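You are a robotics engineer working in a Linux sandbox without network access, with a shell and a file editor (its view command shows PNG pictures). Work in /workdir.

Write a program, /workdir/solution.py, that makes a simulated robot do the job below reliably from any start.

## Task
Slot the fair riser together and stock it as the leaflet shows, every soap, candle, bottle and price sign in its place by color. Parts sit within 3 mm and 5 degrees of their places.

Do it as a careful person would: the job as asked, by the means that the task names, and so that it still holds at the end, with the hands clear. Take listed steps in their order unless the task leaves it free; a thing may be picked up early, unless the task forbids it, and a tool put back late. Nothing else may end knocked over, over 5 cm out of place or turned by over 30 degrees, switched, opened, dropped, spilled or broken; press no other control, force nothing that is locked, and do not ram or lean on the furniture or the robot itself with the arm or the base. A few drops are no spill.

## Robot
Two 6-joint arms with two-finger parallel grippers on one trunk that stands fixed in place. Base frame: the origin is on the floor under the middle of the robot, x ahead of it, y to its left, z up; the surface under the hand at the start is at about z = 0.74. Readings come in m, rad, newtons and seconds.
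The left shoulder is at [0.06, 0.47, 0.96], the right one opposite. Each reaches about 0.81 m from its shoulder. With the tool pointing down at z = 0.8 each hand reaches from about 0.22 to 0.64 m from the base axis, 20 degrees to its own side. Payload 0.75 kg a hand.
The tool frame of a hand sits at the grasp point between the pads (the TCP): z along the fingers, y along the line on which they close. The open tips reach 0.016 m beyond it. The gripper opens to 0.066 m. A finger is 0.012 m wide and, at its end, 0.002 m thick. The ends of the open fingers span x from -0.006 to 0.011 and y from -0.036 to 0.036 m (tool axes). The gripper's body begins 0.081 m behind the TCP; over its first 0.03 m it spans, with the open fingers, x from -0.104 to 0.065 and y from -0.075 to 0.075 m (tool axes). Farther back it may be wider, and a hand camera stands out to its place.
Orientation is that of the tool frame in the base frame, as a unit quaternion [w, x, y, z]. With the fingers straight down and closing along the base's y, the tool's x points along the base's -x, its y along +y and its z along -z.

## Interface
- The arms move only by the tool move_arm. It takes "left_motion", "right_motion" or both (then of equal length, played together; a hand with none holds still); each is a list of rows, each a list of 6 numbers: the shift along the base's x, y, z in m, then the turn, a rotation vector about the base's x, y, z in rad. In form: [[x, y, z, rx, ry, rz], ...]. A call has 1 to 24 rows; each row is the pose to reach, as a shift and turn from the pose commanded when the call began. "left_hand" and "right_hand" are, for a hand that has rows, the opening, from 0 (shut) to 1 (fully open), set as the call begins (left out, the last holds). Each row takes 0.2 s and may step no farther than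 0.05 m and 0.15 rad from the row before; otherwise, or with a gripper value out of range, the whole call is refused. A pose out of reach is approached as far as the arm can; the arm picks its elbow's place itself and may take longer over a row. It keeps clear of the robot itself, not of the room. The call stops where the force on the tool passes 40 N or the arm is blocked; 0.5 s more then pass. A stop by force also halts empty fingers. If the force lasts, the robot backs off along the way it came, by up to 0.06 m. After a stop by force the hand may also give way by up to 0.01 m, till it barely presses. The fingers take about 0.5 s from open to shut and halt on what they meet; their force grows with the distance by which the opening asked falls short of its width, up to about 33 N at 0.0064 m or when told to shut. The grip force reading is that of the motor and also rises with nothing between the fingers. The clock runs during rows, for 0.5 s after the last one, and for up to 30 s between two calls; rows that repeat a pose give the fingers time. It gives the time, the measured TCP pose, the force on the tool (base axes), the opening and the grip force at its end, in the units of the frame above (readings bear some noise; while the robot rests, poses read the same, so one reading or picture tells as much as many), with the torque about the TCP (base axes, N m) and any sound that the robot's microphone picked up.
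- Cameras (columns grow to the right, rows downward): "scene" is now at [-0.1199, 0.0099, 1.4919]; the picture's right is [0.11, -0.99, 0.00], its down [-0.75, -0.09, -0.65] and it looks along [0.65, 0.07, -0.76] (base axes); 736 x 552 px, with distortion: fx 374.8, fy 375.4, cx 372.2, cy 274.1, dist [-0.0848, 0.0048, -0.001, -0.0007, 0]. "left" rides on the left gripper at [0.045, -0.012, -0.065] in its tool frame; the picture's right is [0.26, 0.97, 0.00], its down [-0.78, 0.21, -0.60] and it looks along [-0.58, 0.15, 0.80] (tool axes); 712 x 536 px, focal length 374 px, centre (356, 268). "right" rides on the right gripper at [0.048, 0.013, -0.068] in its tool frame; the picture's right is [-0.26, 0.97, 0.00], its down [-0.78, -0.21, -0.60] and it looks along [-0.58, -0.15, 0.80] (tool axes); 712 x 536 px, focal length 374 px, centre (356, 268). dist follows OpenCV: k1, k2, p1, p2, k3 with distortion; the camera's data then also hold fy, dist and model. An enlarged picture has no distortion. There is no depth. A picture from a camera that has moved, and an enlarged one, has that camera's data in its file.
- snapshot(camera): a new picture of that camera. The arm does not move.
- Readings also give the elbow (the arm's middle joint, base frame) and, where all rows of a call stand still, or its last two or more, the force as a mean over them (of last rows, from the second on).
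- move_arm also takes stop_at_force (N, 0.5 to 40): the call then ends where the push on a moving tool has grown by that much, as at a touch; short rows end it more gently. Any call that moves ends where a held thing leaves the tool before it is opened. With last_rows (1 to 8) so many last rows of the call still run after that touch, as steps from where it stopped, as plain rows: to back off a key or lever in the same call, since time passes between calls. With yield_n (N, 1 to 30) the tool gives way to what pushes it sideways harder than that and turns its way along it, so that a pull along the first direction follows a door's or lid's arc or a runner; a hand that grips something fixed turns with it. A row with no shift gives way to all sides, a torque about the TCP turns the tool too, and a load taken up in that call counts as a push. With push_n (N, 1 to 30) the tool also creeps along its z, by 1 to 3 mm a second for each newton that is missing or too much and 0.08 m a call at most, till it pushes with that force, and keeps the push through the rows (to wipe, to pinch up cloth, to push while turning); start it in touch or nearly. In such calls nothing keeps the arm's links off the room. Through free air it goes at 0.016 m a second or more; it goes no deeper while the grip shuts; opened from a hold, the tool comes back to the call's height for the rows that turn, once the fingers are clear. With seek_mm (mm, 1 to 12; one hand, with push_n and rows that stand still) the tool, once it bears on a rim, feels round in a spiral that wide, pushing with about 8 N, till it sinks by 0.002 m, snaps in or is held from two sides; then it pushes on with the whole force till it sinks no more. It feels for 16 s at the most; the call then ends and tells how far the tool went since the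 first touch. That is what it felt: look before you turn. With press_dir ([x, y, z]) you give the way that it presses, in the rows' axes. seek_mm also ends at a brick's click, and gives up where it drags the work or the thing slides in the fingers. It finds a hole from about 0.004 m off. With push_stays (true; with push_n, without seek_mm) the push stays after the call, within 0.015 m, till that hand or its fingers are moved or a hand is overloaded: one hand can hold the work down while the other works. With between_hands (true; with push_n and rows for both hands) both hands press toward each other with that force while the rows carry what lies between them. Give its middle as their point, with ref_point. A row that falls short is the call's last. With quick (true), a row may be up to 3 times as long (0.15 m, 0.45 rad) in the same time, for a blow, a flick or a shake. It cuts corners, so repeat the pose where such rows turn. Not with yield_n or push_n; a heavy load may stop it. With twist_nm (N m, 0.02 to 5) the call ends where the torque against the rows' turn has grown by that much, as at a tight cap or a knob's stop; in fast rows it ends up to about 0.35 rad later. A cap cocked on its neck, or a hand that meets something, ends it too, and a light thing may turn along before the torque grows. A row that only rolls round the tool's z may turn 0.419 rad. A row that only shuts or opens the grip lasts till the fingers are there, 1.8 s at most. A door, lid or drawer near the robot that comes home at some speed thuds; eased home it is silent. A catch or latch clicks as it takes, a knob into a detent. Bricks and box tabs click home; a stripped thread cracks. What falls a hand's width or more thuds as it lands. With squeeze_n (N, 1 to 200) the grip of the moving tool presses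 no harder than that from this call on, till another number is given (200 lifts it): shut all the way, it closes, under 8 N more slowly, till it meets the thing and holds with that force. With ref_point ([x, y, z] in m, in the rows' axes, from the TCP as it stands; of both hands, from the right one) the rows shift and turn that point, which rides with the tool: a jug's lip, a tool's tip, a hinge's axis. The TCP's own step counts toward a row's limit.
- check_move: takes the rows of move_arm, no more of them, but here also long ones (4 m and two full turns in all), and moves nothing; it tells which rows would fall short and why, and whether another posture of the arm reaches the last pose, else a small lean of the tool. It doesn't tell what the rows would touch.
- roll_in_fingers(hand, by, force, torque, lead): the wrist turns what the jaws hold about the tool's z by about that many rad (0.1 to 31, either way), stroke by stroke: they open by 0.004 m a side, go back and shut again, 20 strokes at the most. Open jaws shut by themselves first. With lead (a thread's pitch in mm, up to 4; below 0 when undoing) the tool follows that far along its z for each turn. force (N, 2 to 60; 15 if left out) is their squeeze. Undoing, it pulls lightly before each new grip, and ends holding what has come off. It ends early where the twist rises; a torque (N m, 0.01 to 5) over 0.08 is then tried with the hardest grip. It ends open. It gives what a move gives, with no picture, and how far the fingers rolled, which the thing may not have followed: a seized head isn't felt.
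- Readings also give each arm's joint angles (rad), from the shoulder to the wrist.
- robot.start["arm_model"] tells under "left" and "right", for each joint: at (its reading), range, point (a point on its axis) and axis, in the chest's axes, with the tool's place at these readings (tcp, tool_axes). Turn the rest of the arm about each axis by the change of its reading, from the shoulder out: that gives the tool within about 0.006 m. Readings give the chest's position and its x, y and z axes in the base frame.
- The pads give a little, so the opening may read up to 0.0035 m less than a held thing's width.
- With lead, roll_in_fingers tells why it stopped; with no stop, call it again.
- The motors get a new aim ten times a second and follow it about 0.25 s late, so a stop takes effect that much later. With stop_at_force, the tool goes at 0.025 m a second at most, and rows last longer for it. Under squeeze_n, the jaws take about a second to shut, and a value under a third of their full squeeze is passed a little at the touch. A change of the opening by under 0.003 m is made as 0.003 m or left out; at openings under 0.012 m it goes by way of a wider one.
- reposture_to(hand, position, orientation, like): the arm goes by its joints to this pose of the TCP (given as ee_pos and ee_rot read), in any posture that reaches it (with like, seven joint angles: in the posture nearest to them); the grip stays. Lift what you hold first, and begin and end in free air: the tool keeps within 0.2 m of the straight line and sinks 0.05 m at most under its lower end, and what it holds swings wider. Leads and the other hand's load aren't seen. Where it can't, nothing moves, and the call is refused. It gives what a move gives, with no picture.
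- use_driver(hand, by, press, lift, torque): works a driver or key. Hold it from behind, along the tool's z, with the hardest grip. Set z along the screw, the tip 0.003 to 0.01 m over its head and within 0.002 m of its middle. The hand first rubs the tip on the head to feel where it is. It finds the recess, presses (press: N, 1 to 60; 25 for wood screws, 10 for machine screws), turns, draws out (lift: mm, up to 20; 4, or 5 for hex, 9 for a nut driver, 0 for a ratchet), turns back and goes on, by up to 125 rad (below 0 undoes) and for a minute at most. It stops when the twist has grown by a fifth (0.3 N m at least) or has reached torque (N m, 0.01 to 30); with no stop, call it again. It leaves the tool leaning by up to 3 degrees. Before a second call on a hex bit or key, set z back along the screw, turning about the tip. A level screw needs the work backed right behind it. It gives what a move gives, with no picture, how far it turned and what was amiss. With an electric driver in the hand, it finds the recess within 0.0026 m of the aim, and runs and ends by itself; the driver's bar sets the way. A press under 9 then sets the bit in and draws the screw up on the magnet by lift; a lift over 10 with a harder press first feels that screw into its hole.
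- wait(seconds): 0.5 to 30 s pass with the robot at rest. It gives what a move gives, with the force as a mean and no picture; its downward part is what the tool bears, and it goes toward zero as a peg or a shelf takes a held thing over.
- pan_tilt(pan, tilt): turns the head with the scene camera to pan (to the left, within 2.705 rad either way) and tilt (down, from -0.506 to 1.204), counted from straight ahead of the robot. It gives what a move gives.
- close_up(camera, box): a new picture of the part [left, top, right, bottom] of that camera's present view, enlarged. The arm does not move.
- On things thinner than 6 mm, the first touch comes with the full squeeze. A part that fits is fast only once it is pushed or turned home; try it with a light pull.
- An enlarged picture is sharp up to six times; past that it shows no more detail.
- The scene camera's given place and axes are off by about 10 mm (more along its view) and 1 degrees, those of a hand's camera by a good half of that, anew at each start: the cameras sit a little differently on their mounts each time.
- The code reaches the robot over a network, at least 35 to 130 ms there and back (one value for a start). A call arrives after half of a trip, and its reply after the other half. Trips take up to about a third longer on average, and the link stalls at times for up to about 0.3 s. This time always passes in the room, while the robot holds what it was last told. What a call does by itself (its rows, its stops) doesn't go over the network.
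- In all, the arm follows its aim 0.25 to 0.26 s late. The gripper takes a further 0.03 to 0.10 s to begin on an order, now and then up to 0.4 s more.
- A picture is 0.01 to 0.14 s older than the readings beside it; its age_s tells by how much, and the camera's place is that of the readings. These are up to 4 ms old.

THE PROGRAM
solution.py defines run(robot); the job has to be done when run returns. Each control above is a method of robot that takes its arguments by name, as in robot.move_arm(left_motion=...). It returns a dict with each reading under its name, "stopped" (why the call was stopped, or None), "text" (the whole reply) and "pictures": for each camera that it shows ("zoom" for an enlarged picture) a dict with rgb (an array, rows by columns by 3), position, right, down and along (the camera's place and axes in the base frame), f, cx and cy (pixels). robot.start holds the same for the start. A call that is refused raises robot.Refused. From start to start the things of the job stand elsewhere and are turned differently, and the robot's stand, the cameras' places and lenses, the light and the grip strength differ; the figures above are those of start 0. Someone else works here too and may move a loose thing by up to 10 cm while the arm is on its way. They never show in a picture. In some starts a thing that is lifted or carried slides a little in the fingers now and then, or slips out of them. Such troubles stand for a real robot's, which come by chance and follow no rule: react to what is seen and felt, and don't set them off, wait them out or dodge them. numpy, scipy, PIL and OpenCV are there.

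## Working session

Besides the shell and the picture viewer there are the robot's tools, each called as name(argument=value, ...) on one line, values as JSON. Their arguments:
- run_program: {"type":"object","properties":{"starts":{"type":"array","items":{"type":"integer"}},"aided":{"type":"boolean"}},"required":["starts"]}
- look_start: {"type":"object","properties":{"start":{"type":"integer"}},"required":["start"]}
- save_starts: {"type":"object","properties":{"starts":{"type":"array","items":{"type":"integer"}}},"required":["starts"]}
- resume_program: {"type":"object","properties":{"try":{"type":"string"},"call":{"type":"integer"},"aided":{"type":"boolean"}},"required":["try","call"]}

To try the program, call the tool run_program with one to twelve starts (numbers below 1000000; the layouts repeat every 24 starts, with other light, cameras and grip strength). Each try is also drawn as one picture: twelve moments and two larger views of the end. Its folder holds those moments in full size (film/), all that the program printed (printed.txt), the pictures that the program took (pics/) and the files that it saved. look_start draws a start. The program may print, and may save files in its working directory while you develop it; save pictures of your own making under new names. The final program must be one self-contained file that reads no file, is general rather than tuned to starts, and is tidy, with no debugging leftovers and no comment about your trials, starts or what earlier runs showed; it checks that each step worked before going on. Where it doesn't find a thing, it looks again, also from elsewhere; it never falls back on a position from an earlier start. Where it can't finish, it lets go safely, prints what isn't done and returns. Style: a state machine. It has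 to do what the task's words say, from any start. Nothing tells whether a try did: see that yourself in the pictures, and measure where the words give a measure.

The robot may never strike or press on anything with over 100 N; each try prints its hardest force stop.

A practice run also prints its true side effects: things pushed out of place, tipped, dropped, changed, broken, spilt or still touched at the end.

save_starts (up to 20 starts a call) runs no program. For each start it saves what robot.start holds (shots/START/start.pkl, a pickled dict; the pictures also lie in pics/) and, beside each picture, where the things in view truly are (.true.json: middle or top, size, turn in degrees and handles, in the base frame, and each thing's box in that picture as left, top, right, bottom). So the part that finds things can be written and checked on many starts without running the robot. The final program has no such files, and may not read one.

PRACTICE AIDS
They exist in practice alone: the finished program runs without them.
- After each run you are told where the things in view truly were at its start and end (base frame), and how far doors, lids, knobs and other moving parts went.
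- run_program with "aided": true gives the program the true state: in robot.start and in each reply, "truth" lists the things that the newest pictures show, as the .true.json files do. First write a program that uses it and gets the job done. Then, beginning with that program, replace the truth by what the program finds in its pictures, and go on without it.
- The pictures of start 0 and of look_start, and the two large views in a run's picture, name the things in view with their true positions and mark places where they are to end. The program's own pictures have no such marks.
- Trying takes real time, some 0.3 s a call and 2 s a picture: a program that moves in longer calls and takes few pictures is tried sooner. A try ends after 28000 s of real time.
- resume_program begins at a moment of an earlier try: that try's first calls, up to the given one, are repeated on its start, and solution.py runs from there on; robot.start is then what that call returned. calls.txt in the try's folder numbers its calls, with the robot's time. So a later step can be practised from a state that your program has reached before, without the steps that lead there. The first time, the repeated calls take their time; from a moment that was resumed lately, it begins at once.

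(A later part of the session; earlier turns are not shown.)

```bash
cd /workdir; ls -la . dev dev/src runs; wc -l dev/src/*.py dev/*.py
```

```text
.:
total 36
drwxr-xr-x  8 agent agent 4096 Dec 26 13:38 .
drwxr-xr-x 22 root  root  4096 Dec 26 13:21 ..
drwxr-xr-x  5 agent agent 4096 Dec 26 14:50 dev
drwxr-xr-x  2 agent agent 4096 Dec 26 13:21 pics
drwxr-xr-x 27 agent agent 4096 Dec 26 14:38 runs
drwxr-xr-x 26 agent agent 4096 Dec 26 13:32 shots
-rw-r--r--  1 agent agent 2063 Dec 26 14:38 solution.py
drwxr-xr-x  3 agent agent 4096 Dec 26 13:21 start0
drwxr-xr-x  2 agent agent 4096 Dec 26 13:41 v

dev:
total 72
drwxr-xr-x 5 agent agent 4096 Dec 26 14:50 .
drwxr-xr-x 8 agent agent 4096 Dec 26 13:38 ..
drwxr-xr-x 2 agent agent 4096 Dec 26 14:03 __pycache__
-rw-r--r-- 1 agent agent 2428 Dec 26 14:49 dv.py
-rw-r--r-- 1 agent agent 2063 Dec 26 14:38 e10.py
-rw-r--r-- 1 agent agent 4598 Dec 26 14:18 e8.py
-rw-r--r-- 1 agent agent 1348 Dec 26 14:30 e9.py
-rw-r--r-- 1 agent agent  563 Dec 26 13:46 mont.py
drwxr-xr-x 3 agent agent 4096 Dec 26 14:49 old
-rw-r--r-- 1 agent agent 2112 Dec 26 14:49 p1.py
-rw-r--r-- 1 agent agent 2288 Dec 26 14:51 p2.py
drwxr-xr-x 2 agent agent 4096 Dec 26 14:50 src
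-rw-r--r-- 1 agent agent 9719 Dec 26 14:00 vis0.py
-rw-r--r-- 1 agent agent 5005 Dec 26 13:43 xl.py

dev/src:
total 60
drwxr-xr-x 2 agent agent  4096 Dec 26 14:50 .
drwxr-xr-x 5 agent agent  4096 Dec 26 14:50 ..
-rw-r--r-- 1 agent agent  2096 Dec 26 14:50 a_geometry.py
-rw-r--r-- 1 agent agent  3656 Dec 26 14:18 b_kinematics.py
-rw-r--r-- 1 agent agent 11148 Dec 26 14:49 c_shapes.py
-rw-r--r-- 1 agent agent  8150 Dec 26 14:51 d_parts.py
-rw-r--r-- 1 agent agent 11302 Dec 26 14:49 e_vision.py
-rw-r--r-- 1 agent agent 12101 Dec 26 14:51 f_finder.py

runs:
total 108
drwxr-xr-x 27 agent agent 4096 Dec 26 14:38 .
drwxr-xr-x  8 agent agent 4096 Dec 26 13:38 ..
drwxr-xr-x  3 agent agent 4096 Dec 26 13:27 002_start1
drwxr-xr-x  4 agent agent 4096 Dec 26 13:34 004_start0
drwxr-xr-x  4 agent agent 4096 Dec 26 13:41 005_start0
drwxr-xr-x  4 agent agent 4096 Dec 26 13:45 006_start0
drwxr-xr-x  4 agent agent 4096 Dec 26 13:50 007_start0
drwxr-xr-x  4 agent agent 4096 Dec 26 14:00 008_start0
drwxr-xr-x  4 agent agent 4096 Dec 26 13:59 008_start15
drwxr-xr-x  4 agent agent 4096 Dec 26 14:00 008_start3
drwxr-xr-x  4 agent agent 4096 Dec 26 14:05 009_start0
drwxr-xr-x  4 agent agent 4096 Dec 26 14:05 009_start4
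drwxr-xr-x  4 agent agent 4096 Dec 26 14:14 010_start0
drwxr-xr-x  4 agent agent 4096 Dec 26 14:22 011_start0
drwxr-xr-x  4 agent agent 4096 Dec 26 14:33 012_start1
drwxr-xr-x  4 agent agent 4096 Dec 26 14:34 012_start12
drwxr-xr-x  4 agent agent 4096 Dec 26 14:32 012_start14
drwxr-xr-x  4 agent agent 4096 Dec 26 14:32 012_start17
drwxr-xr-x  4 agent agent 4096 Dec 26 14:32 012_start19
drwxr-xr-x  4 agent agent 4096 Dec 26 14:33 012_start2
drwxr-xr-x  4 agent agent 4096 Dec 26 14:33 012_start22
drwxr-xr-x  4 agent agent 4096 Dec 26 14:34 012_start23
drwxr-xr-x  4 agent agent 4096 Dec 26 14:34 012_start5
drwxr-xr-x  4 agent agent 4096 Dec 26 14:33 012_start6
drwxr-xr-x  4 agent agent 4096 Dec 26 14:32 012_start7
drwxr-xr-x  4 agent agent 4096 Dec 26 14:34 012_start9
drwxr-xr-x  4 agent agent 4096 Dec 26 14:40 013_start0
   85 dev/src/a_geometry.py
   83 dev/src/b_kinematics.py
  227 dev/src/c_shapes.py
  199 dev/src/d_parts.py
  219 dev/src/e_vision.py
  202 dev/src/f_finder.py
   37 dev/dv.py
   30 dev/e10.py
   57 dev/e8.py
   19 dev/e9.py
   13 dev/mont.py
   29 dev/p1.py
   29 dev/p2.py
  175 dev/vis0.py
   94 dev/xl.py
 1498 total
```

```bash
cd /workdir/dev/src; cat a_geometry.py b_kinematics.py c_shapes.py
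```

```text
"""Slots the fair riser together and stocks it as the leaflet shows."""
import itertools
from functools import cache, cached_property

import cv2
import numpy as np
from scipy.spatial import ConvexHull
from scipy.spatial.transform import Rotation

MM = 0.001
DEG = np.pi / 180
AHEAD, LEFT, UP = np.eye(3)


# ---------------------------------------------------------------- poses

def unit(v):
    v = np.asarray(v, float)
    return v / np.linalg.norm(v)


def turn(vector):
    return cv2.Rodrigues(np.asarray(vector, float).reshape(3, 1))[0]


def turn_vector(rotation):
    return Rotation.from_matrix(rotation).as_rotvec()


def nearest_rotation(matrix):
    u, _, vt = np.linalg.svd(matrix)
    return u @ vt


def pose(position=(0, 0, 0), rotation=None):
    result = np.eye(4)
    result[:3, 3] = position
    if rotation is not None:
        result[:3, :3] = rotation
    return result


def place(x=0, y=0, z=0, yaw=0):
    """A pose from millimetres and degrees."""
    return pose(np.array([x, y, z]) * MM, turn(UP * yaw * DEG))


def frame(position, z_axis, y_axis):
    z = unit(z_axis)
    y = unit(y_axis - z * (z @ y_axis))
    return pose(position, np.array([np.cross(y, z), y, z]).T)


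def inverse(p):
    return pose(-p[:3, :3].T @ p[:3, 3], p[:3, :3].T)


def apply(p, points):
    return np.asarray(points) @ p[:3, :3].T + p[:3, 3]


def shifted(p, shift):
    return pose(p[:3, 3] + shift, p[:3, :3])


def twist(change, pivot):
    """The motion that shifts `pivot` by change[:3] and turns about it by change[3:]."""
    rotation = turn(change[3:])
    return pose(pivot + change[:3] - rotation @ pivot, rotation)


def difference(a, b):
    """The shift and turn that lead from pose a to pose b."""
    return np.r_[b[:3, 3] - a[:3, 3], turn_vector(b[:3, :3] @ a[:3, :3].T)]


def between(a, b, share):
    return twist(difference(a, b) * share, a[:3, 3]) @ a


def align(a, b):
    """The least rotation that takes direction a to direction b."""
    axis = np.cross(a, b)
    sine = np.linalg.norm(axis)
    return turn(axis / max(sine, 1e-9) * np.arctan2(sine, a @ b))


# ---------------------------------------------------------------- arm kinematics

MIRROR = {"left": -1.0, "right": 1.0}
SHOULDER = {"left": np.array([0.06, 0.47, 0.96]), "right": np.array([0.06, -0.47, 0.96])}
UPPER_ARM, ELBOW_SET, FOREARM, HAND = np.hypot(0.3, 0.06), np.arctan2(0.06, 0.3), 0.3, 0.1997
JOINT_LOW = np.array([-0.9, -1.2, 0.45, -2.0, -1.75, -2.98])
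JOINT_HIGH = np.array([1.9, 1.17, 3.0, 2.0, 2.12, 2.98])


def about(axis, angle):
    """Rotation matrices about the x, y or z axis, for any array of angles."""
    angle = np.asarray(angle, float)
    i, j = (axis + 1) % 3, (axis + 2) % 3
    result = np.zeros(angle.shape + (3, 3))
    result[..., axis, axis] = 1
    result[..., i, i] = result[..., j, j] = np.cos(angle)
    result[..., j, i] = np.sin(angle)
    result[..., i, j] = -np.sin(angle)
    return result


def chain(side, q):
    """Tool pose, joint places and joint axes for joint angles of shape (..., 6)."""
    s = MIRROR[side]
    waist = about(2, s * q[..., 0])
    fore = waist @ about(1, q[..., 1] + q[..., 2] - np.pi / 2)
    roll = fore @ about(0, s * q[..., 3])
    pitch = roll @ about(1, q[..., 4])
    elbow = SHOULDER[side] + UPPER_ARM * (waist @ about(1, q[..., 1] + ELBOW_SET))[..., 2]
    wrist = elbow + FOREARM * fore[..., 0]
    tool = np.zeros(q.shape[:-1] + (4, 4))
    tool[..., :3, :3] = pitch @ about(0, s * q[..., 5]) @ about(1, np.pi / 2)
    tool[..., :3, 3] = wrist + HAND * pitch[..., 0]
    tool[..., 3, 3] = 1
    shoulder = SHOULDER[side] + 0 * elbow
    places = np.stack([shoulder, shoulder, elbow, wrist, wrist, wrist], -2)
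    axes = np.stack([s * waist[..., 2], waist[..., 1], waist[..., 1],
                     s * fore[..., 0], roll[..., 1], s * pitch[..., 0]], -2)
    return tool, places, axes


def forward(side, q):
    return chain(side, q)[0]


def jacobian(side, q):
    tool, places, axes = chain(side, q)
    return np.c_[np.cross(axes, tool[:3, 3] - places), axes].T


def solve_joints(side, tool, near=None):
    """Joint angles for tool poses of shape (..., 4, 4); beyond reach the elbow is straight."""
    s = MIRROR[side]
    d = tool[..., :3, 3] - HAND * tool[..., :3, 2] - SHOULDER[side]
    heading = np.arctan2(d[..., 1], d[..., 0])
    bend = np.arccos(np.clip(((d * d).sum(-1) - UPPER_ARM ** 2 - FOREARM ** 2)
                             / (2 * UPPER_ARM * FOREARM), -1, 1))
    lean = (np.arctan2(np.hypot(d[..., 0], d[..., 1]), d[..., 2])
            - np.arctan2(FOREARM * np.sin(bend), UPPER_ARM + FOREARM * np.cos(bend)))
    fore = about(2, heading) @ about(1, lean + bend - np.pi / 2)
    m = fore.swapaxes(-1, -2) @ tool[..., :3, :3] @ about(1, -np.pi / 2)
    roll = np.arctan2(m[..., 1, 0], -m[..., 2, 0])
    k = np.where(np.cos(roll - (0 if near is None else s * near[..., 3])) >= 0, 1, -1)
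    return np.stack([s * heading, lean - ELBOW_SET, bend + ELBOW_SET,
                     s * np.arctan2(k * m[..., 1, 0], -k * m[..., 2, 0]),
                     k * np.arccos(np.clip(m[..., 0, 0], -1, 1)),
                     s * np.arctan2(k * m[..., 0, 1], k * m[..., 0, 2])], -1)


def within_limits(q, margin=0.0):
    return ((q > JOINT_LOW + margin) & (q < JOINT_HIGH - margin)).all(-1)


def joint_drag(side, q):
    """How far the soft joints sag under gravity, and half the play that friction gives them."""
    tool, places, axes = chain(side, q)
    ends = np.array([places[3]] * 3 + [tool[:3, 3]] * 3)
    lever = (np.cross(ends - places, -UP) * axes).sum(1)
    sag = lever * [0, 0.042, 0.03, 0.04, 0.012, 0]
    play = np.array([0.0032, 0, 0.0095, 0.003, 0.0055, 0.003]) + abs(lever) * [0, 0.032, 0, 0.02, 0.01, 0]
    return sag, play


# ---------------------------------------------------------------- shapes

SHARP, OUTLINE, INNER = range(3)


def corners(x0, x1, y0, y1, z0, z1):
    return np.array(list(itertools.product((x0, x1), (y0, y1), (z0, z1))), float)


class Solid:
    """A convex body, given by its corners in millimetres."""

    def __init__(self, points):
        self.corners = np.asarray(points, float) * MM
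        self.hull = ConvexHull(self.corners)
        self.planes = np.unique(self.hull.equations.round(7), axis=0)
        self.low, self.high = self.corners.min(0), self.corners.max(0)

    def distance(self, points):
        return (self.planes[:, :3] @ points.T + self.planes[:, 3:]).max(0)

    def crossed(self, eye, rays):
        """Which of the segments from `eye` to `eye + rays` pass through the body."""
        speed = self.planes[:, :3] @ rays.T
        when = -(self.planes[:, :3] @ eye + self.planes[:, 3])[:, None] / np.where(speed == 0, 1e-12, speed)
        return np.where(speed < 0, when, 0).max(0) < np.where(speed >= 0, when, 1).min(0)

    def surface(self, spacing):
        """Points all over the faces, about `spacing` apart, with their normals."""
        points, normals = [], []
        for triangle, plane in zip(self.corners[self.hull.simplices], self.hull.equations):
            n = int(2 * np.ptp(triangle, axis=0).max() / spacing) + 1
            i, j = np.triu_indices(n + 1)
            points.append(np.c_[i, j - i, n - j] / n @ triangle)
            normals.append(np.tile(plane[:3], (len(i), 1)))
        points, normals = np.vstack(points), np.vstack(normals)
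        outermost = np.argsort(-np.linalg.norm(points - self.corners.mean(0), axis=1), kind="stable")
        cells = np.rint((points[outermost] - self.low) / spacing)
        keep = outermost[np.unique(cells, axis=0, return_index=True)[1]]
        return points[keep], normals[keep]


class Shape:
    """What is known of a kind of thing: its edges, paint, solids and grips. Built in millimetres."""

    EDGE_STEP = 1.2

    def __init__(self):
        self.solids = []
        self.edges = np.zeros((0, 5, 3))
        self.edge_kind = np.zeros(0, int)
        self.edge_trust = np.zeros(0)
        self.skin = {}
        self.symmetries = np.eye(4)[None]
        self.pinches = []
        self.lettering = None
        self.stands_alone = self.bears_things = False

    def add_edge(self, points, tangents, n1, n2, kind, trust=1.0, lift=0):
        """Edge samples: place, tangent, the two faces' normals and a probe just off the body."""
        probe = points + 1.2 * (n1 + n2) + lift * UP
        rows = np.stack(np.broadcast_arrays(points * MM, tangents, n1, n2, probe * MM), 1)
        self.edges = np.concatenate([self.edges, rows])
        self.edge_kind = np.r_[self.edge_kind, [kind] * len(rows)]
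        self.edge_trust = np.r_[self.edge_trust, [trust] * len(rows)]

    def line(self, a, b, n1, n2, chamfer=0):
        a, b = np.array(a, float), np.array(b, float)
        length = np.linalg.norm(b - a)
        count = max(1, int((length - 2 * chamfer - 1) / self.EDGE_STEP))
        along = (b - a) / length
        points = (a + b) / 2 + np.outer((np.arange(count) - (count - 1) / 2) * self.EDGE_STEP, along)
        trust = min(1, np.sqrt(30 / length))
        if not chamfer:
            return self.add_edge(points, along, n1, n2, SHARP, trust)
        bevel = unit(n1 + n2)
        self.add_edge(points - chamfer * n2, along, n1, bevel, OUTLINE, trust)
        self.add_edge(points - chamfer * n1, along, bevel, n2, OUTLINE, trust)
        self.add_edge(points - chamfer / 2 * (n1 + n2), along, n1, n2, INNER, trust / 4)

    def ring(self, x, y, z, radius, slopes, kind=SHARP, lift=0):
        """A level circle; slopes are the faces' normals, in degrees above the outward direction."""
        angle = np.linspace(0, 2 * np.pi, int(2 * np.pi * radius / self.EDGE_STEP), endpoint=False)
        out = np.c_[np.cos(angle), np.sin(angle), 0 * angle]
        n1, n2 = (out * np.cos(s * DEG) + UP * np.sin(s * DEG) for s in slopes)
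        self.add_edge([x, y, z] + radius * out, np.cross(UP, out), n1, n2, kind, lift=lift)

    def rim(self, x0, x1, y0, y1, z, hollow=True):
        """The rim of an oblong hole, or the outline of a flat patch."""
        ends = np.array([(x0, y0, z), (x1, y0, z), (x1, y1, z), (x0, y1, z)], float)
        for a, b in zip(ends, np.roll(ends, -1, 0)):
            self.line(a, b, UP, np.cross(UP, unit(b - a)) if hollow else UP)

    def solid(self, *bounds):
        self.solids.append(Solid(corners(*bounds)))

    def block(self, *bounds, chamfer=0):
        self.solid(*bounds)
        ends, axes = np.reshape(bounds, (3, 2)), np.eye(3)
        for i, j, k in ((0, 1, 2), (1, 2, 0), (2, 0, 1)):
            for s, t in itertools.product((0, 1), repeat=2):
                base = axes[j] * ends[j, s] + axes[k] * ends[k, t]
                self.line(base + axes[i] * ends[i, 0], base + axes[i] * ends[i, 1],
                          axes[j] * (2 * s - 1), axes[k] * (2 * t - 1), chamfer)

    def plate(self, thickness, top, bottom, chamfer=0.6):
        """An upright plate in the xz plane; top and bottom are steps: x, z, x, z, ..., x."""
        def steps(profile):
            return [np.array([profile[i + 2 * k], 0, profile[i + 1]], float)
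                    for i in range(0, len(profile) - 1, 2) for k in (0, 1)]
        outline = steps(top) + steps(bottom)[::-1]
        half = LEFT * thickness / 2
        for a, b, c in zip(outline, outline[1:] + outline[:1], outline[2:] + outline[:2]):
            out, out_next = np.cross(unit(b - a), LEFT), np.cross(unit(c - b), LEFT)
            for sign in (-1, 1):
                self.line(a + sign * half, b + sign * half, sign * LEFT, out, chamfer)
            if out_next @ (b - a) > 0:
                self.line(b - half, b + half, out, out_next, chamfer)
        breaks = sorted(set(top[::2] + bottom[::2]))
        for x0, x1 in zip(breaks, breaks[1:]):
            z0, z1 = (p[1::2][np.searchsorted(p[::2], (x0 + x1) / 2) - 1] for p in (bottom, top))
            self.solid(x0, x1, -thickness / 2, thickness / 2, z0, z1)

    def lathe(self, profile):
        """A round body from (radius, z, whether a line shows there), listed from the foot up."""
        slopes = [np.arctan2(r0 - r1, z1 - z0) for (r0, z0, _), (r1, z1, _) in zip(profile, profile[1:])]
        for i, ((r0, z0, _), (r1, z1, lined)) in enumerate(zip(profile, profile[1:])):
            if i + 1 < len(slopes):
                self.ring(0, 0, z1, r1, np.array(slopes[i:i + 2]) / DEG, SHARP if lined else OUTLINE)
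            if z1 - z0 > 2:
                share = np.linspace(0, 1, int((z1 - z0) / self.EDGE_STEP) + 2)[1:-1, None]
                for angle in np.arange(0, 360, 7.5) * DEG:
                    a, b = (about(2, angle) @ [r, 0, z] for r, z in ((r0, z0), (r1, z1)))
                    n1, n2 = (about(2, angle + d * DEG) @ [np.cos(slopes[i]), 0, np.sin(slopes[i])]
                              for d in (-3.75, 3.75))
                    self.add_edge(a + share * (b - a), unit(b - a), n1, n2, OUTLINE)
        self.symmetries = np.array([place(yaw=yaw) for yaw in range(0, 360, 15)])

    def drum(self, *levels):
        """A round solid from (radius, z) pairs."""
        angles = (np.arange(12) + 0.5) * np.pi / 6
        self.solids.append(Solid([(r * np.cos(a), r * np.sin(a), z) for a in angles for r, z in levels]))

    def patch(self, paint, bounds, normal):
        """Paints a small flat area."""
        low, high = np.reshape(bounds, (3, 2)).T
        points = (low + np.random.default_rng(0).random((12, 3)) * (high - low)) * MM
        self.add_skin(paint, points, np.tile(normal, (12, 1)))

    def coat(self, paint, where=lambda x, y, z: x == x):
        """Paints the solids, or the part of them that `where` picks."""
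        size = np.ptp(np.vstack([s.corners for s in self.solids]), axis=0)
        for solid in self.solids:
            points, normals = solid.surface(np.sqrt(np.prod(np.sort(size)[1:]) / 60))
            points = points + 0.15 * (solid.corners.mean(0) - points) * (1 - abs(normals))
            picked = where(*(points / MM).T)
            self.add_skin(paint, points[picked], normals[picked])

    def add_skin(self, paint, points, normals):
        self.skin[paint] = np.concatenate([self.skin.get(paint, np.zeros((0, 2, 3))),
                                           np.stack([points, normals], 1)])

    def pinch(self, places, axis, width, cost=0.0):
        """Places where the fingertips can close on the thing along an axis."""
        self.pinches += [(np.array(p) * MM, axis, width * MM, cost) for p in places]

    @cached_property
    def corners(self):
        return np.vstack([solid.corners for solid in self.solids])

    @cached_property
    def box(self):
        return corners(*np.c_[self.corners.min(0), self.corners.max(0)].ravel())

    @cached_property
    def centre(self):
        return np.average([s.corners.mean(0) for s in self.solids], 0, [s.hull.volume for s in self.solids])

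    @cached_property
    def radius(self):
        return np.linalg.norm(self.corners - self.centre, axis=1).max()

    @cached_property
    def probes(self):
        """Points on the surface, for checking its distance from other things."""
        return np.vstack([solid.surface(14 * MM)[0] for solid in self.solids])


class Body:
    """A shape at a pose; `doubt` is the covariance of that pose about the shape's centre."""

    def __init__(self, name, shape, body_pose=None):
        self.name, self.shape, self.pose = name, shape, body_pose
        self.doubt = doubt(1, 0.5)

    @property
    def centre(self):
        return apply(self.pose, self.shape.centre)


def doubt(shift, tilt):
    """A pose covariance from spreads in millimetres and degrees, one for all axes or one each."""
    return np.diag(np.r_[np.ones(3) * shift * MM, np.ones(3) * tilt * DEG] ** 2 + 1e-12)


def clearance(points, margins, bodies, enough=0.02):
    """For each row of points, its least distance from the bodies beyond the points' margins."""
    flat = np.ascontiguousarray(points.reshape(-1, 3).T)
    margins = np.broadcast_to(margins, points.shape[:-1]).ravel()
    gaps, reach = np.full(len(margins), enough), margins + enough
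    lows, highs = flat - reach, flat + reach
    lowest, highest = lows.min(1, initial=9), highs.max(1, initial=-9)
    for body in bodies:
        box = apply(body.pose, body.shape.box)
        if (box.max(0) < lowest).any() or (box.min(0) > highest).any():
            continue
        near = np.nonzero(((lows < box.max(0)[:, None]) & (highs > box.min(0)[:, None])).all(0))[0]
        local = apply(inverse(body.pose), flat[:, near].T).T
        low, high = local - reach[near], local + reach[near]
        for solid in body.shape.solids if len(near) else ():
            close = ((low < solid.high[:, None]) & (high > solid.low[:, None])).all(0)
            if close.any():
                index = near[close]
                gaps[index] = np.minimum(gaps[index], solid.distance(local[:, close].T) - margins[index])
    return gaps.reshape(points.shape[:-1]).min(-1)
```

```bash
cd /workdir/dev/src; cat d_parts.py
```

```text
# ---------------------------------------------------------------- the kit and the workplace

TRAY_TOP = 0.749
POCKETS_X, POCKET_FLOOR, SIGN_X, SIGN_FLOOR = (-95, -31.8, 31.4), 7, 96, 3
STEPS = {"soap": (-63, 42), "candle": (1, 78), "bottle": (65, 114)}
COLOURS = {"soap": ("pink", "green", "purple"), "candle": ("yellow", "red", "teal"),
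           "bottle": ("blue", "white", "orange")}
SIGN_COLOURS = {"bottle": "blue", "candle": "yellow", "soap": "pink"}
RACK_SLOTS = [place(x, y) for x, y in ((-35, -190), (-35, -224), (-32, -260), (-32, -297))]
HOLDER_SLOTS = [place(x, -355, 2, -90) for x in (-187, -151, -115)]
HALF_TURNS = np.array([np.eye(4), place(yaw=180)])


def bench_shape():
    """The tray with its rack and sign holder, on the mat and the table."""
    shape = Shape()
    shape.block(-205, 134.5, -439.5, 439.5, -9, 0)
    shape.block(-235, 570, -599, 602, -38, -9)
    shape.rim(-214.6, 244.5, -130, 469.6, -8.5, hollow=False)
    shape.block(-201, -101.5, -383, -327, 0, 9.5)
    for x in (-85, 15):
        shape.block(x - 8, x + 8, -314, -175, 0, 20)
        shape.patch("walnut", (x - 6, x + 6, -220, -195, 20, 20), UP)
    shape.patch("walnut", (-195, -105, -382, -377, 10, 10), UP)
    shape.patch("mat", (150, 235, -120, 100, -9, -9), UP)
    shape.patch("mat", (-200, 130, 445, 465, -9, -9), UP)
    return shape


def room_shape():
    """What stands round the table, in the bench's frame: leaflet, cloth, door and walls."""
    shape = Shape()
    shape.solids.append(Solid([(x, y, z) for x, z in ((170, -9), (370, -9), (255, 300), (285, 300))
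                               for y in (142, 580)]))
    shape.solid(190, 450, -600, -390, -9, 15)
    shape.solid(-215, 700, -730, -668, -300, 1200)
    shape.solid(-160, 15, -670, -608, 240, 290)
    shape.solid(-900, 700, 645, 750, -300, 1200)
    shape.solid(-900, 700, 585, 650, 380, 800)
    shape.solid(570, 700, -730, 750, -300, 1200)
    return shape


def base_shape():
    shape = Shape()
    shape.block(-127.5, 127.5, -155, 155, 0, 14)
    shape.coat("cherry")
    for y in (-136, 136):
        shape.rim(-73.1, 68.1, y - 4.6, y + 4.6, 14)
        shape.patch("walnut", (-65, 60, y - 2, y + 2, 14, 14), UP)
    shape.lettering = (corners(-96, -78, -30, 30, 14, 14) * MM, UP)
    shape.bears_things = True
    return shape


def side_shape():
    top = [-125, 36, -114.6, 23, -107.4, 36]
    for x, z in STEPS.values():
        top += [x - 32, z, x - 12, z + 12, x + 12, z]
    shape = Shape()
    shape.plate(8, top + [97.3, 225, 107.4, 203, 114.6, 225, 125], [-125, 11, -72.5, 0, 67.5, 11, 125])
    shape.coat("sage")
    shape.pinch([(1, 0, 70), (20, 0, 62), (-20, 0, 62), (45, 0, 100), (45, 0, 80), (65, 0, 105), (85, 0, 100),
                 (111, 0, 100), (111, 0, 70), (111, 0, 40), (111, 0, 140), (-45, 0, 30), (30, 0, 25)], LEFT, 8)
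    shape.pinch([(111, 0, 128), (111, 0, 150)], AHEAD, 27.7, 1.5)
    shape.pinch([(-40, 0, 21), (-62, 0, 27)], UP, 54, 2)
    return shape


def shelf_shape(goods):
    shape = Shape()
    shape.block(-155, 155, -29, 29, 0, 12)
    for x in (-136, 136):
        shape.rim(x - 4.6, x + 4.6, -12.6, 12.6, 12)
    shape.rim(SIGN_X - 22, SIGN_X + 22, -3.1, 3.1, 12)
    for x, colour in zip(POCKETS_X, COLOURS[goods]):
        if goods == "soap":
            shape.rim(x - 24.1, x + 24.1, -11.1, 11.1, 12)
        else:
            shape.ring(x, 0, 12, 23.35 if goods == "candle" else 19.35, (90, 180))
        shape.ring(x, 0, POCKET_FLOOR + 0.25, 8.5, (90, 90), lift=6)
        shape.patch(colour, (x - 5, x + 5, -5, 5, POCKET_FLOOR, POCKET_FLOOR), UP)
    shape.pinch([(x, 0, z) for x in (0, -15, 15, -30, 30, -45, 45, -65, 65) for z in (10, 2)], LEFT, 58)
    shape.bears_things = True
    return shape


def board_shape(paint, height, notch):
    """The rail or the header: a long board with two notches below."""
    shape = Shape()
    shape.plate(6, [-155, height, 155], [-155, 0, -140.6, notch, -131.4, 0, 131.4, notch, 140.6, 0, 155])
    shape.coat(paint)
    along = (0, -20, 20, -40, 40, -70, 70)
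    shape.pinch([(x, 0, z) for x in along for z in (height - 2, height - 9, 9)], LEFT, 6)
    shape.pinch([(x, 0, height / 2) for x in along], UP, height, 1)
    return shape


def rail_shape():
    shape = board_shape("coral", 26, 12.5)
    shape.symmetries = HALF_TURNS
    return shape


def header_shape():
    shape = board_shape("slate", 56, 20)
    shape.lettering = (corners(-75, 75, 3, 3, 20, 42) * MM, LEFT)
    return shape


def sign_shape(colour):
    shape = Shape()
    shape.plate(5, [-21, 40, 21], [-21, 0, 21], 0.7)
    shape.coat(colour)
    shape.pinch([(x, 0, z) for x in (0, -13, 13) for z in (32, 20, 8)], LEFT, 5)
    shape.pinch([(0, 0, 31), (0, 0, 22)], AHEAD, 42, 0.7)
    shape.pinch([(0, 0, 20)], UP, 40, 0.7)
    shape.lettering = (corners(-12, 12, -2.5, -2.5, 16, 30) * MM, -LEFT)
    return shape


def soap_shape(colour):
    shape = Shape()
    shape.block(-23, 23, -10, 10, 0, 42, chamfer=1)
    shape.coat(colour, lambda x, y, z: abs(z - 21) > 7)
    upside_down = pose([0, 0, 0.042], about(0, np.pi))
    shape.symmetries = np.concatenate([HALF_TURNS, HALF_TURNS @ upside_down])
    shape.pinch([(0, 0, 21), (0, 0, 30), (-9, 0, 30), (9, 0, 30)], LEFT, 20)
    shape.pinch([(0, 0, 21), (0, 0, 30)], AHEAD, 46, 0.2)
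    shape.pinch([(0, 0, 21)], UP, 42, 0.2)
    shape.stands_alone = True
    return shape


def candle_shape(colour):
    shape = Shape()
    shape.lathe([(0, 0, False), (21.2, 0, False), (22, 0.8, False), (22.1, 23.5, True), (22.1, 33.4, True),
                 (21.5, 34, False), (16, 34, True), (0, 34, False)])
    shape.drum((22.5, 0), (22.5, 34))
    shape.coat(colour, lambda x, y, z: (z < 21) | (np.hypot(x, y) < 13))
    shape.coat("tin", lambda x, y, z: (z > 33.9) & (np.hypot(x, y) > 16.5))
    shape.pinch([(0, 0, 17), (0, 0, 24)], LEFT, 44.4)
    shape.pinch([(0, 0, 17), (0, 10, 17)], UP, 34, 0.5)
    shape.stands_alone = True
    return shape


def bottle_shape(colour):
    shape = Shape()
    shape.lathe([(0, 0, False), (16.5, 0, False), (18, 1.5, False), (18, 41.5, False), (16, 45.5, False),
                 (13, 48.5, False), (11.9, 52, True), (12.5, 61.6, True), (0, 61.6, False)])
    shape.drum((18.4, 0), (18.4, 42), (13, 49))
    shape.drum((12.3, 49), (12.7, 61.6))
    shape.coat(colour, lambda x, y, z: z < 47)
    shape.pinch([(0, 0, 33), (0, 0, 24), (0, 0, 11)], LEFT, 36)
    shape.stands_alone = True
    return shape


def hand_shape(side):
    """The gripper's body, its two cameras and the wrist, in the tool frame."""
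    shape = Shape()
    shape.solid(-22, 22, -75, 75, -104, -81)
    shape.solid(-31, 31, -40, 40, -104, -81)
    shape.solid(-42, 14, -19, 19, -140, -104)
    shape.solid(-75, -40, -19, 19, -141, -120)
    shape.solid(-116, -68, -24, 24, -143, -102)
    shape.solid(31, 67, -17 + 12 * MIRROR[side], 17 + 12 * MIRROR[side], -102, -75)
    shape.drum((35, -200), (35, -140))
    return shape


def finger_shape(sign):
    """The finger on the tool's +y or -y side when shut, with the edges that the hand's camera sees."""
    shape = Shape()
    levels = ((16, -2, 8, 0.3, 2.3), (-15, -13, 14.4, 3.6, 15.3), (-35, -21, 20, 5.5, 24),
              (-50, -27, 27, 7, 28), (-81, -21, 21, 9, 28))
    shape.solids.append(Solid([(x, sign * y, z) for z, x0, x1, y0, y1 in levels
                               for x in (x0, x1) for y in (y0, y1)]))
    tip, heel, back = (7.97, 0.47, 16), (-1.92, 0.26, 15.65), (8.04, 2.27, 16)
    for a, b in ((back, (14.4, 15.29, -15)), (heel, (-16.14, 4.14, -25)), (tip, heel), (tip, (13.9, 3.82, -15))):
        shape.line(np.multiply(a, (1, sign, 1)), np.multiply(b, (1, sign, 1)), AHEAD, -UP)
    return shape


def bare_shape(*bounds):
    shape = Shape()
    for each in bounds:
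        shape.solid(*each)
    return shape


HANDS = {side: hand_shape(side) for side in MIRROR}
FINGERS = {sign: finger_shape(sign) for sign in (-1, 1)}
FOREARM_SHAPE = bare_shape((-22, 22, -22, 22, -30, 200), (-45, 45, -45, 45, 180, 325), (-40, 40, -40, 40, -40, 70))
UPPER_ARM_SHAPE = bare_shape((-70, 25, -30, 30, -60, 310))
DECK_SHAPE = bare_shape((-300, 180, -610, 610, 500, 832))
```

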